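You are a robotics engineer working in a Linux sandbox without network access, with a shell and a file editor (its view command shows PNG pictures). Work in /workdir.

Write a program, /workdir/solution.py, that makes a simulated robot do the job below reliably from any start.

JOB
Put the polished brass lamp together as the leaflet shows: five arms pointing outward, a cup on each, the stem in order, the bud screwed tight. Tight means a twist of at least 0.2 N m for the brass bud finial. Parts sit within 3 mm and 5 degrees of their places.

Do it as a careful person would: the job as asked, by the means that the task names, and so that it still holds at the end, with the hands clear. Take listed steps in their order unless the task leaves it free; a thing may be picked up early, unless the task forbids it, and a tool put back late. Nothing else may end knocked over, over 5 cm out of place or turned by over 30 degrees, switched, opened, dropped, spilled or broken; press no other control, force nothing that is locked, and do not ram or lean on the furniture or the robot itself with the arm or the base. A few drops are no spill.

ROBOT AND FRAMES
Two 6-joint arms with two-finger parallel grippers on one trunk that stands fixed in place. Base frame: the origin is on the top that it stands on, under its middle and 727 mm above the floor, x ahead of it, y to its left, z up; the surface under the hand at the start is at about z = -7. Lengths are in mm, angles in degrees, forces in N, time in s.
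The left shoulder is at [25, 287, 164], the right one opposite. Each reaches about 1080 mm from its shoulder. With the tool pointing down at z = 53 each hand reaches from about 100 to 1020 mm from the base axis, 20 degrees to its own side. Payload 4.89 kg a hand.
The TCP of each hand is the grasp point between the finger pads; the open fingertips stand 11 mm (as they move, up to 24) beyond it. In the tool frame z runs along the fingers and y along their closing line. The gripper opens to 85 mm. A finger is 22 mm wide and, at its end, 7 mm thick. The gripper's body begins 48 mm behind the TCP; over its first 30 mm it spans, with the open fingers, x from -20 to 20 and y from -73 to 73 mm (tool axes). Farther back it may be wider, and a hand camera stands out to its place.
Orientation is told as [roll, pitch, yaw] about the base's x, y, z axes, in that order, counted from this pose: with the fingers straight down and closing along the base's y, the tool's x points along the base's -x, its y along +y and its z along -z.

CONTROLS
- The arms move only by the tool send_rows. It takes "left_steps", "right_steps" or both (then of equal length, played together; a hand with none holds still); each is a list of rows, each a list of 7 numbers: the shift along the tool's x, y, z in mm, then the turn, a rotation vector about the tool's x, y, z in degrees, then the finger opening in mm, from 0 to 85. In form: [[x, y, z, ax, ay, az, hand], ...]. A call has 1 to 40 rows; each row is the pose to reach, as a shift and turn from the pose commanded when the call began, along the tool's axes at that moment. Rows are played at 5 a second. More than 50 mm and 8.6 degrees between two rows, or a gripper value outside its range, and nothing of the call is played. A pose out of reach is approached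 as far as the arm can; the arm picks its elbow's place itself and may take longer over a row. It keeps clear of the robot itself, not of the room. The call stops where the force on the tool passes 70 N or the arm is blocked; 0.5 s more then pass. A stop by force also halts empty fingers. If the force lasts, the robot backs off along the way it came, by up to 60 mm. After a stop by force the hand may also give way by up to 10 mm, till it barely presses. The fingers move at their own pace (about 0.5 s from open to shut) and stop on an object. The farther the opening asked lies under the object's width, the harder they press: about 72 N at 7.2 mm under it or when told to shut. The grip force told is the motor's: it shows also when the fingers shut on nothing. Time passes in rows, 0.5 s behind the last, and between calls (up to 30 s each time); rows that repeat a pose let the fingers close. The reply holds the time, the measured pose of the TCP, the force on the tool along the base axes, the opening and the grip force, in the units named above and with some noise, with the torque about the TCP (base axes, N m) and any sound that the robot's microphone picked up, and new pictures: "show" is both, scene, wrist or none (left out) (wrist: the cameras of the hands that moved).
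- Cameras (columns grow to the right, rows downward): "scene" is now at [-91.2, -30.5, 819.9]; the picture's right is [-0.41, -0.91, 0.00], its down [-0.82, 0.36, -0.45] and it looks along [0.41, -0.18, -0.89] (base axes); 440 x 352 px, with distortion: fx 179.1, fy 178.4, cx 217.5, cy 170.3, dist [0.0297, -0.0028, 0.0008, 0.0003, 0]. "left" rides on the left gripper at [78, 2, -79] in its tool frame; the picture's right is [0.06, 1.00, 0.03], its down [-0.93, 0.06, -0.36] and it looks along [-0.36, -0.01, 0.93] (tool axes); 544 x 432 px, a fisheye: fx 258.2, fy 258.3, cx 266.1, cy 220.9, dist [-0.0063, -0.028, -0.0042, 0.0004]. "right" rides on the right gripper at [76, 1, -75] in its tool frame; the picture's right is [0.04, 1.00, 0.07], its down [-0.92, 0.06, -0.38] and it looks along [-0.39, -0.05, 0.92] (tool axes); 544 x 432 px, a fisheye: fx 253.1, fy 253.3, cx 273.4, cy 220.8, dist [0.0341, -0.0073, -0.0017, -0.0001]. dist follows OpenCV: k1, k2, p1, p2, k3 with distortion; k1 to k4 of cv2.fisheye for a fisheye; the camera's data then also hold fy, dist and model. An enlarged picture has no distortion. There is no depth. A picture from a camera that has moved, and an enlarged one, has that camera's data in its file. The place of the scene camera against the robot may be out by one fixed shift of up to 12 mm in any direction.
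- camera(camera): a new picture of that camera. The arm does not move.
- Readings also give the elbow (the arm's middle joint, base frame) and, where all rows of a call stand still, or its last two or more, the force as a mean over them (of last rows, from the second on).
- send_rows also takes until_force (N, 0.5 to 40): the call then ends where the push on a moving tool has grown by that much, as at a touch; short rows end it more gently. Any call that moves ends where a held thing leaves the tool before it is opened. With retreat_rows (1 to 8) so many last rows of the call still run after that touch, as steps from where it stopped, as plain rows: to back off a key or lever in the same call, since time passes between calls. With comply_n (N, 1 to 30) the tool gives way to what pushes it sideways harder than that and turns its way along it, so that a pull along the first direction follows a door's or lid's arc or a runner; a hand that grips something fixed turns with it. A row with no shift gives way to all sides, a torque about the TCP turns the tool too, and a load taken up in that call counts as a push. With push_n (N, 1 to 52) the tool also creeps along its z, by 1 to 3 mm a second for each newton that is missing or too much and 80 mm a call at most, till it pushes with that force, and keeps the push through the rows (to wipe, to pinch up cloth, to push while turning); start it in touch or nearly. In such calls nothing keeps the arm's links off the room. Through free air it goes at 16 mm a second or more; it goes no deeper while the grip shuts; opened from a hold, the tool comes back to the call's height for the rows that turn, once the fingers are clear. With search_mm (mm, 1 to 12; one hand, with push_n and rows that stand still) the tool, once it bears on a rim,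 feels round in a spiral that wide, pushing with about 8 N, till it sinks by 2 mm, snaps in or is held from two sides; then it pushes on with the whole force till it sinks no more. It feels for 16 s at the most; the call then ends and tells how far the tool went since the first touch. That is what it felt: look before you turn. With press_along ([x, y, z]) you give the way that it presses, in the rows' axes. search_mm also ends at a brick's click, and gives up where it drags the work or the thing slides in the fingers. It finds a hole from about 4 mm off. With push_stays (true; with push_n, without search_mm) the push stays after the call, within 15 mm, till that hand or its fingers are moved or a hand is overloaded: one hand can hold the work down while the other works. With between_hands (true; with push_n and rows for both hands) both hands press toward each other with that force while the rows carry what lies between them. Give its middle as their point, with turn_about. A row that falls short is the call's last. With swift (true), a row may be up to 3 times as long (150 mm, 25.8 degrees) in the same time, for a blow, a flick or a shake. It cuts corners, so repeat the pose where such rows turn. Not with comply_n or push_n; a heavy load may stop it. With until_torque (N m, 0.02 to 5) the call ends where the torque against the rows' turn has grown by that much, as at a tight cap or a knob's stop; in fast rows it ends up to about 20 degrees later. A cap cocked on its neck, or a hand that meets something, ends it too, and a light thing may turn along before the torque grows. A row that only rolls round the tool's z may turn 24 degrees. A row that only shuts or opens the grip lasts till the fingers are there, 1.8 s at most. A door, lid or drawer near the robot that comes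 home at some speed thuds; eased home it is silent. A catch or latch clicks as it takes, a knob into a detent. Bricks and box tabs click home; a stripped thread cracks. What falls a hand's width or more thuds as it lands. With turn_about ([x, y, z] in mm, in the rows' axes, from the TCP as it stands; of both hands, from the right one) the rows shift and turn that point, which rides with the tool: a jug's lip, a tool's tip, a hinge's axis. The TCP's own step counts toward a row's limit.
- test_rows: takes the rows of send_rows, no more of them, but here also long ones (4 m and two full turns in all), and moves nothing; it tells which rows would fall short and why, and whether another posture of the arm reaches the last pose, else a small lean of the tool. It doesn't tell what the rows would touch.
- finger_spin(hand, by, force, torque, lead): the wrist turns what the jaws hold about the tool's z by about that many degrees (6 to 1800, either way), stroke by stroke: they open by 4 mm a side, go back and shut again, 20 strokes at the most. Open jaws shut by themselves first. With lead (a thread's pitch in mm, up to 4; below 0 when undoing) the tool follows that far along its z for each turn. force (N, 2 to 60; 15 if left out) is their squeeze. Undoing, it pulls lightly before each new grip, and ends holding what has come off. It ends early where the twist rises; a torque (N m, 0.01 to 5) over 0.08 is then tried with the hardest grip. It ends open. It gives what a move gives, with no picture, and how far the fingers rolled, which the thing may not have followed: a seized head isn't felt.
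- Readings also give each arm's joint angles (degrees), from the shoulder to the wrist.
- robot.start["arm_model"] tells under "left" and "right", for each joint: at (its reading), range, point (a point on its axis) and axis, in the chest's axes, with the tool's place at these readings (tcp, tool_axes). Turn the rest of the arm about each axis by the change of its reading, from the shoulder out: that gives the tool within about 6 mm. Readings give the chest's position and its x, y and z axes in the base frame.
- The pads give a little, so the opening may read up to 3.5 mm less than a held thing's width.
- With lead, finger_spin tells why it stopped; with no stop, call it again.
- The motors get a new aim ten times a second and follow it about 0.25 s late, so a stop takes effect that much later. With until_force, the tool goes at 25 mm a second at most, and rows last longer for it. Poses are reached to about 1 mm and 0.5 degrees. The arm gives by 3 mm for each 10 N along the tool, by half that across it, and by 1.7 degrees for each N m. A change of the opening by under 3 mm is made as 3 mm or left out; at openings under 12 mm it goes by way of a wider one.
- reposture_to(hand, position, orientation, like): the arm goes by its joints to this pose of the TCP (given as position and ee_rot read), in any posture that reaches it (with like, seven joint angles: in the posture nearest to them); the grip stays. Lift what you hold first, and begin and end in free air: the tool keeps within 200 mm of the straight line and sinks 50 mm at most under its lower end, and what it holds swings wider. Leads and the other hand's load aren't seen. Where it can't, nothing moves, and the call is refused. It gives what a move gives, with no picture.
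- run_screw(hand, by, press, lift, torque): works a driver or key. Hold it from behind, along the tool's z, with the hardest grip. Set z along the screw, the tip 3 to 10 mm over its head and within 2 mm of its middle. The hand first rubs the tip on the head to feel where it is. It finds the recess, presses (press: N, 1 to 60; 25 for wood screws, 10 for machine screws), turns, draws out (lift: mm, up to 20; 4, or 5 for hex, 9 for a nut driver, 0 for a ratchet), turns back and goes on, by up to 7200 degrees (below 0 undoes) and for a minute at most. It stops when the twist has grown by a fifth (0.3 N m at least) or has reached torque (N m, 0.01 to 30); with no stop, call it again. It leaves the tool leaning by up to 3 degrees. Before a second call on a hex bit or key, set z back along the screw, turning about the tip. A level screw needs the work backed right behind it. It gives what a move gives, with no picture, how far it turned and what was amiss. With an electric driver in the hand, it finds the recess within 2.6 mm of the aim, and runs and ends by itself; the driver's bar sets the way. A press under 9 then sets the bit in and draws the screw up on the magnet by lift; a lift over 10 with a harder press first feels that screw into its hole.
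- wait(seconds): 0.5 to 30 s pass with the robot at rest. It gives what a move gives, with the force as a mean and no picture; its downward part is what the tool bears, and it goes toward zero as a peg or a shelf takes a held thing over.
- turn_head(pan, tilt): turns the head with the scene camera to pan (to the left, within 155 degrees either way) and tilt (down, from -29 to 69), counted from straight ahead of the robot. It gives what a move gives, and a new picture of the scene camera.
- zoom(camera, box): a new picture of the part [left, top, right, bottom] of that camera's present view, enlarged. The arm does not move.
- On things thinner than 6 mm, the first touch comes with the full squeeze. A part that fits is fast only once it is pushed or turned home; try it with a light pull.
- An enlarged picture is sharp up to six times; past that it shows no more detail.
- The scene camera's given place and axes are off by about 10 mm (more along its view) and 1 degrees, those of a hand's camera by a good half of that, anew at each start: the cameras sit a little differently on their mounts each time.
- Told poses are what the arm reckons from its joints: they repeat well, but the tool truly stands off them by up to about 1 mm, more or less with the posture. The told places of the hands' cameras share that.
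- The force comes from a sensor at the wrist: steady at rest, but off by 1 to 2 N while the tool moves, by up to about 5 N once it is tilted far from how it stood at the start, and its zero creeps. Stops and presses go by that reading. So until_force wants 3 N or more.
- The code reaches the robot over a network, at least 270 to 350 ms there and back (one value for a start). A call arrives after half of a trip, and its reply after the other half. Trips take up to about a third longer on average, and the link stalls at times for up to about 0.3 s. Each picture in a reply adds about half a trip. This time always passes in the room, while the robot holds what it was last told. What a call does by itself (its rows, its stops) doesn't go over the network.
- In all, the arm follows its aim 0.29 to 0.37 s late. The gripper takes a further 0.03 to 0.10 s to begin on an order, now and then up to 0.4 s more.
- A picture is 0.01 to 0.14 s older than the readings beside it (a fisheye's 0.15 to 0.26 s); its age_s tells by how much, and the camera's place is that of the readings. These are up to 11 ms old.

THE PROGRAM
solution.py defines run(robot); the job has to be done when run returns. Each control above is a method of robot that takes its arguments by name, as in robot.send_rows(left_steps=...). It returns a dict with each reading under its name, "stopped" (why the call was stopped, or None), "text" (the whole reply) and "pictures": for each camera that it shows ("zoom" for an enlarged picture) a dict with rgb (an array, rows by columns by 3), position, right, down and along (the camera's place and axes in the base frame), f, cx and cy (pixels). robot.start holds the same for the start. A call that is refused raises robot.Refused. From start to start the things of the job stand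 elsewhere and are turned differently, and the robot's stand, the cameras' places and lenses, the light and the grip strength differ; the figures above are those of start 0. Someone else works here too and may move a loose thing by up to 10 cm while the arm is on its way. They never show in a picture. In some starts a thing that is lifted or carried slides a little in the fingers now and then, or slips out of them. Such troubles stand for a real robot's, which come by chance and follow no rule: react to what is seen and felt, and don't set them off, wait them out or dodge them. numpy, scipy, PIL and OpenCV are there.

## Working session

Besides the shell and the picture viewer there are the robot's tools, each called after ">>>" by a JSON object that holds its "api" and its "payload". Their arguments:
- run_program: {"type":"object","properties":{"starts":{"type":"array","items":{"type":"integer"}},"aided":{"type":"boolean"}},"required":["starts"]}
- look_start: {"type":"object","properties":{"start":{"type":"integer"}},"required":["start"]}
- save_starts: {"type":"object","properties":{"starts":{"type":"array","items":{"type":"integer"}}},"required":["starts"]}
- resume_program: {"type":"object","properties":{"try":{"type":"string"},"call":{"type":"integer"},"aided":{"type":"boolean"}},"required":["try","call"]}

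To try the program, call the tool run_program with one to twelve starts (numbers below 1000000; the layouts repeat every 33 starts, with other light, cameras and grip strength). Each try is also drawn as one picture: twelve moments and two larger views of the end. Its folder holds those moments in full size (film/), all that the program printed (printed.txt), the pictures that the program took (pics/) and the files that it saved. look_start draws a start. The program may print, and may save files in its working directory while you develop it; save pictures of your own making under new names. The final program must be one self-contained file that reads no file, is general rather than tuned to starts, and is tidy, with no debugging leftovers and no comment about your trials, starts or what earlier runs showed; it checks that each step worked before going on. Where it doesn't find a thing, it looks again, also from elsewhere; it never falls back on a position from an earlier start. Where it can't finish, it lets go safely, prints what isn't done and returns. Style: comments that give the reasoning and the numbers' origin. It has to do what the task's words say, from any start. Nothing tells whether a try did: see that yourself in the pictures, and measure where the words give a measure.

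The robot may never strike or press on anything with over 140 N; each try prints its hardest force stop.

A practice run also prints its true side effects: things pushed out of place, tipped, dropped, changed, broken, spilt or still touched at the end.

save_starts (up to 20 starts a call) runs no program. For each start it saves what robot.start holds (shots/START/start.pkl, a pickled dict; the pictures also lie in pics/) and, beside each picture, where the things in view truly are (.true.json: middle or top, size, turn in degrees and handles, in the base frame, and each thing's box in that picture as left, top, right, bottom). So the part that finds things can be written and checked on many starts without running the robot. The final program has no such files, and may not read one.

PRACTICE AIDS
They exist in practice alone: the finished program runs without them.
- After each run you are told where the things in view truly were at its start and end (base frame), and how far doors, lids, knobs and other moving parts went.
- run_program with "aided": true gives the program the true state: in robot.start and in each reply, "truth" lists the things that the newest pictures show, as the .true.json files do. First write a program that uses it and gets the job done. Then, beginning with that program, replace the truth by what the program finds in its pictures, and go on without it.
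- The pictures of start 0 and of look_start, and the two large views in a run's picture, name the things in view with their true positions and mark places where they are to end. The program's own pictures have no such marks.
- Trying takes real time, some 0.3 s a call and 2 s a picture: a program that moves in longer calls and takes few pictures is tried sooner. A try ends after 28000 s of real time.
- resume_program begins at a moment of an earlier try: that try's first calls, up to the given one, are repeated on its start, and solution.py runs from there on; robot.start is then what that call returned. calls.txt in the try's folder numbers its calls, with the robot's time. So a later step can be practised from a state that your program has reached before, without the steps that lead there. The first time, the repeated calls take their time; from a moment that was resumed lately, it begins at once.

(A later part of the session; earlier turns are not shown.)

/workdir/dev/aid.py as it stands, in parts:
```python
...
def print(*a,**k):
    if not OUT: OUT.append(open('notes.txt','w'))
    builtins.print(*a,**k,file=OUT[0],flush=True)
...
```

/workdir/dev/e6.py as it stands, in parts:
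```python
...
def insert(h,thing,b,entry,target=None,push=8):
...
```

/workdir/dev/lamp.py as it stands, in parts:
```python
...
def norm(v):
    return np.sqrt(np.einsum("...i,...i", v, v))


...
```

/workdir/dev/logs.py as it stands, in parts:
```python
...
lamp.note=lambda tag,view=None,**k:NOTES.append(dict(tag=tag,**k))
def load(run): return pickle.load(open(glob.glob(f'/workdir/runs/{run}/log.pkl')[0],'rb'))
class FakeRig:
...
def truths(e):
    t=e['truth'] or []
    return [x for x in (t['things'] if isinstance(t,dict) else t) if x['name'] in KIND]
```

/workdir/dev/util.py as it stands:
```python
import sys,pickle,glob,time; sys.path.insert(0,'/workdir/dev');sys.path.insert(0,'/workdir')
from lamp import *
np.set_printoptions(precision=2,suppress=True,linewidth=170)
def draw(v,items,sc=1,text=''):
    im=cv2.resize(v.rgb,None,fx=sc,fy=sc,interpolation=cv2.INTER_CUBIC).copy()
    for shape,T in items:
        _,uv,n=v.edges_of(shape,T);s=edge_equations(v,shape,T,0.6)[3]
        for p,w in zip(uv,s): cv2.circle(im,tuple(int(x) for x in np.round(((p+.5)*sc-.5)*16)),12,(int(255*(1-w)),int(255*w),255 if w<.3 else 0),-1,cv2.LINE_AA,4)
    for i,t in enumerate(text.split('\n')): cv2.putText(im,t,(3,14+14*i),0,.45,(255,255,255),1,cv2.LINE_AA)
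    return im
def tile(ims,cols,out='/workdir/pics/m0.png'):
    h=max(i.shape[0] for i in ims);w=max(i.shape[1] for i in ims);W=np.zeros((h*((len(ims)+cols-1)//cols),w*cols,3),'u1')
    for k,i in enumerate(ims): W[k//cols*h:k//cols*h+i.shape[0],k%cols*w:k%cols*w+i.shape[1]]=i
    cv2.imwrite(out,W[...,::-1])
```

```bash
cd /workdir && grep -A16 -B4 "fingers shut" runs/016_start2/notes.txt | cut -c1-190; cat > dev/stats.py <<'E'
from logs import *
import collections
S=collections.defaultdict(list)
for pat in sys.argv[2:]:
  for d in glob.glob(f'/workdir/runs/{pat}_start*'):
    try: L=pickle.load(open(d+'/log.pkl','rb'))
    except Exception: continue
    for i,e in enumerate(L):
        if e['tag'] in sys.argv[1].split(','): S[e['tag'],e['best'][0]].append((e['share'],norm(e.get('moved',np.zeros(3))),e.get('n',e.get('in_view',0)),f"{d.split('/')[-1].replace('_start','/')}:{i}"))
for k in sorted(S):
    v=sorted(S[k]);m=sorted(v,key=lambda x:-x[1])
    print(*k,len(v),'med %.2f'%v[len(v)//2][0],'low',' '.join('%.2f(%.3g,%s)'%(x[0],x[2],x[3]) for x in v[:2]),'| moved med %.1f'%m[len(m)//2][1],' '.join('%.1f(%s)'%(x[1],x[3]) for x in m[:2]))
E
python3 dev/stats.py again,held,lamp,pin,placed 016
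```

```text
179 760s pick side=left part=cup T=[412.6 386.7 44.2 t180.0 h120.9] out=[0.00 0.00 90.00] cost=82.4
180 764s again best=cup [412.4 386.1 8.2 t0.0 h0.0] moved=[-0.19 -0.52 0.01] share=0.862 in_view=1
181 769s feel short=0.0284 stop=False F=[-0.30 -0.60 1.10]
182 770s gripped gap=0 F=[0.30 -0.20 0.50]
Step 12: the fingers shut to 0 mm, which is not the cup's width.
183 775s feel short=0.174 stop=False F=[0.00 -0.50 -0.80]
184 775s pick side=left part=cup T=[412.4 386.1 44.2 t180.0 h113.8] out=[0.00 0.00 90.00] cost=92
185 777s again best=cup [413.9 386.6 8.2 t0.0 h0.0] moved=[1.47 0.47 -0.01] share=0.0632 in_view=1
186 780s again best=cup [412.0 386.2 8.2 t0.0 h0.0] moved=[-0.37 0.08 -0.01] share=0.0513 in_view=1
Step 12: the cup is no longer where it was seen.
187 780s pick side=left part=cup T=[326.5 402.9 44.2 t180.0 h-83.0] out=[0.00 0.00 90.00] cost=161
188 785s again best=cup [326.8 402.9 8.2 t0.0 h0.0] moved=[0.31 -0.05 0.00] share=0.883 in_view=1
189 790s feel short=0.432 stop=False F=[-0.50 -0.80 0.60]
190 792s gripped gap=39.2 F=[0.10 -0.50 1.20]
191 803s held best=cup [419.9 -51.6 169.3 t1.4 h94.4] moved=[0.02 -0.21 -0.47] turn=[-0.13 0.48 0.00] share=0.8 gap=[39.20]
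192 803s pin best=arm [351.9 -18.8 106.7 t1.5 h-26.3] moved=[-0.64 -0.77 -0.18] share=0.76 n=103
193 808s peck height=-0.294 entry=8.9 offset=[0.00 0.00 0.00] F=[0.30 0.10 3.30] at=[0.37 0.47]
194 812s placed best=cup [419.3 -52.3 124.2 t2.3 h-26.3] moved=[0.25 -0.33 -0.17] share=0.893 n=183
195 812s pick side=left part=cup T=[285.0 304.3 44.2 t180.0 h54.0] out=[0.00 0.00 90.00] cost=115
196 816s again best=cup [284.4 304.3 8.2 t0.0 h0.0] moved=[-0.63 -0.06 0.01] share=0.838 in_view=1
197 820s feel short=0.517 stop=False F=[-0.20 -0.30 0.60]
again arm 26 med 0.69 low 0.55(0.808,016/6:65) 0.62(0.982,016/3:84) | moved med 0.5 1.1(016/14:59) 1.0(016/3:92)
again ball 4 med 0.86 low 0.79(1,016/3:108) 0.84(1,016/14:116) | moved med 0.5 1.3(016/14:116) 0.9(016/3:108)
again bell 5 med 0.85 low 0.84(1,016/2:116) 0.84(1,016/14:108) | moved med 0.6 0.7(016/14:108) 0.7(016/3:100)
again bowl 4 med 0.82 low 0.76(1,016/3:125) 0.79(1,016/14:132) | moved med 0.4 1.4(016/2:146) 0.6(016/20:124)
again bud 6 med 0.87 low 0.68(1,016/3:141) 0.83(1,016/14:153) | moved med 0.5 1.3(016/14:153) 1.0(016/2:163)
again collar 4 med 0.88 low 0.85(1,016/3:133) 0.87(1,016/14:143) | moved med 0.3 0.8(016/20:132) 0.5(016/14:143)
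again column 4 med 0.88 low 0.77(1,016/3:117) 0.83(1,016/14:124) | moved med 0.4 1.1(016/2:138) 0.5(016/3:117)
again cup 19 med 0.86 low 0.05(1,016/2:186) 0.06(1,016/2:185) | moved med 0.5 1.5(016/2:185) 1.4(016/14:194)
held arm 34 med 0.69 low 0.56(0,016/14:78) 0.57(0,016/11:97) | moved med 0.4 1.3(016/14:78) 1.0(016/14:62)
held ball 4 med 0.86 low 0.84(0,016/14:119) 0.85(0,016/3:111) | moved med 0.6 1.0(016/3:111) 0.6(016/2:133)
held bell 5 med 0.82 low 0.79(0,016/3:103) 0.80(0,016/14:111) | moved med 0.6 1.1(016/14:111) 0.7(016/20:102)
held bowl 4 med 0.83 low 0.75(0,016/3:128) 0.81(0,016/2:149) | moved med 0.3 1.5(016/14:135) 0.5(016/2:149)
held bud 6 med 0.80 low 0.74(0,016/3:150) 0.77(0,016/3:144) | moved med 0.5 1.0(016/14:162) 0.9(016/14:156)
held collar 4 med 0.84 low 0.72(0,016/14:146) 0.80(0,016/3:136) | moved med 0.3 1.1(016/14:146) 0.5(016/20:135)
held column 4 med 0.86 low 0.79(0,016/3:120) 0.83(0,016/14:127) | moved med 0.6 1.2(016/14:127) 0.7(016/20:119)
held cup 16 med 0.82 low 0.62(0,016/3:177) 0.63(0,016/3:185) | moved med 0.6 1.2(016/14:197) 1.0(016/14:205)
lamp foot 57 med 0.81 low 0.09(338,016/11:163) 0.09(350,016/11:182) | moved med 0.4 1.6(016/11:79) 0.9(016/2:173)
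pin arm 15 med 0.73 low 0.63(81,016/14:190) 0.66(113,016/3:178) | moved med 1.3 2.5(016/3:170) 2.4(016/3:178)
placed arm 24 med 0.69 low 0.60(165,016/14:81) 0.61(161,016/2:86) | moved med 0.4 1.3(016/14:97) 1.0(016/2:106)
placed ball 4 med 0.87 low 0.83(73,016/3:115) 0.85(72,016/14:122) | moved med 0.4 0.6(016/3:115) 0.5(016/14:122)
placed bell 4 med 0.84 low 0.65(119,016/3:106) 0.77(124,016/14:114) | moved med 0.3 1.0(016/2:128) 0.3(016/20:105)
placed bowl 4 med 0.79 low 0.75(220,016/3:131) 0.77(223,016/14:141) | moved med 0.6 0.9(016/2:152) 0.6(016/3:131)
placed bud 3 med 0.79 low 0.77(113,016/3:156) 0.79(107,016/2:178) | moved med 0.7 0.7(016/14:168) 0.7(016/3:156)
placed collar 4 med 0.86 low 0.67(87,016/3:139) 0.80(83,016/14:151) | moved med 0.3 0.3(016/3:139) 0.3(016/14:151)
placed column 4 med 0.82 low 0.77(159,016/3:123) 0.80(150,016/14:130) | moved med 0.6 1.0(016/2:144) 1.0(016/14:130)
placed cup 15 med 0.85 low 0.66(181,016/3:180) 0.79(180,016/3:190) | moved med 0.5 1.2(016/14:184) 1.0(016/3:172)
```

```bash
cd /workdir && tail -32 runs/016_start2/notes.txt | grep -E "pick|glint|recog|whole|again" | cut -c1-170; grep -c . runs/016_start2/calls.txt; ls runs/016_start2/ ; python3 - <<'E'
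import sys;sys.path.insert(0,'dev')
from logs import *
L=load('016_start2')
for i in (180,185,186,len(L)-1):
    print(i,[(np.round(t['centre']).tolist(),round(t['yaw'])) for t in truths(L[i]) if 'cup' in t['name']])
t=L[-1]['truth'];print(type(t), t.keys() if isinstance(t,dict) else '', [x for x in truths(L[178]) if 'bud' in x['name']])
E
```

```text
203 838s pick side=left part=cup T=[194.9 -368.2 44.0 t165.0 h39.7] out=[0.00 0.00 90.00] cost=148
204 846s again best=cup [192.3 -368.6 8.2 t0.0 h0.0] moved=[-0.71 1.14 0.03] share=0.843 in_view=1
211 871s pick side=right part=cup T=[75.0 294.0 35.1 t164.9 h-84.1] out=[2.54 -27.30 101.36] cost=246
212 887s again best=cup [74.4 297.2 -0.8 t0.2 h140.1] moved=[-0.43 0.72 0.00] share=0.884 in_view=1
219 914s whole spot=[407.56 391.74 16.17]
220 914s glint score=0.108 busy=0.108 yellow=0.906
221 914s recognise place=[372.22 308.62 22.17] best=cup [374.0 300.0 8.2 t0.0 h-0.0] share=0.866 proof=66.8 rival=19.1 in_view=0.914
222 914s pick side=left part=cup T=[374.0 300.0 44.2 t180.0 h-178.7] out=[0.00 0.00 90.00] cost=144
223 934s again best=cup [374.3 299.6 8.2 t0.0 h-0.0] moved=[0.27 -0.36 0.01] share=0.884 in_view=1
389
calls.txt
film
film.png
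log.pkl
notes.txt
pics
printed.txt
solution.py
180 [([75.0, 297.0, 12.0], 157), ([193.0, -368.0, 21.0], 28), ([326.0, 403.0, 21.0], 21), ([412.0, 386.0, 21.0], 26), ([285.0, 304.0, 21.0], -112)]
185 [([75.0, 297.0, 12.0], 157), ([193.0, -368.0, 21.0], 28), ([326.0, 403.0, 21.0], 21), ([374.0, 300.0, 21.0], 27), ([285.0, 304.0, 21.0], -112)]
186 [([75.0, 297.0, 12.0], 157), ([193.0, -368.0, 21.0], 28), ([326.0, 403.0, 21.0], 21), ([374.0, 300.0, 21.0], 27), ([285.0, 304.0, 21.0], -112)]
229 [([221.0, -24.0, 137.0], 75), ([276.0, 88.0, 137.0], 50), ([420.0, -53.0, 137.0], 115), ([310.0, -110.0, 137.0], 74), ([399.0, 70.0, 137.0], -125)]
<class 'list'>  []
```

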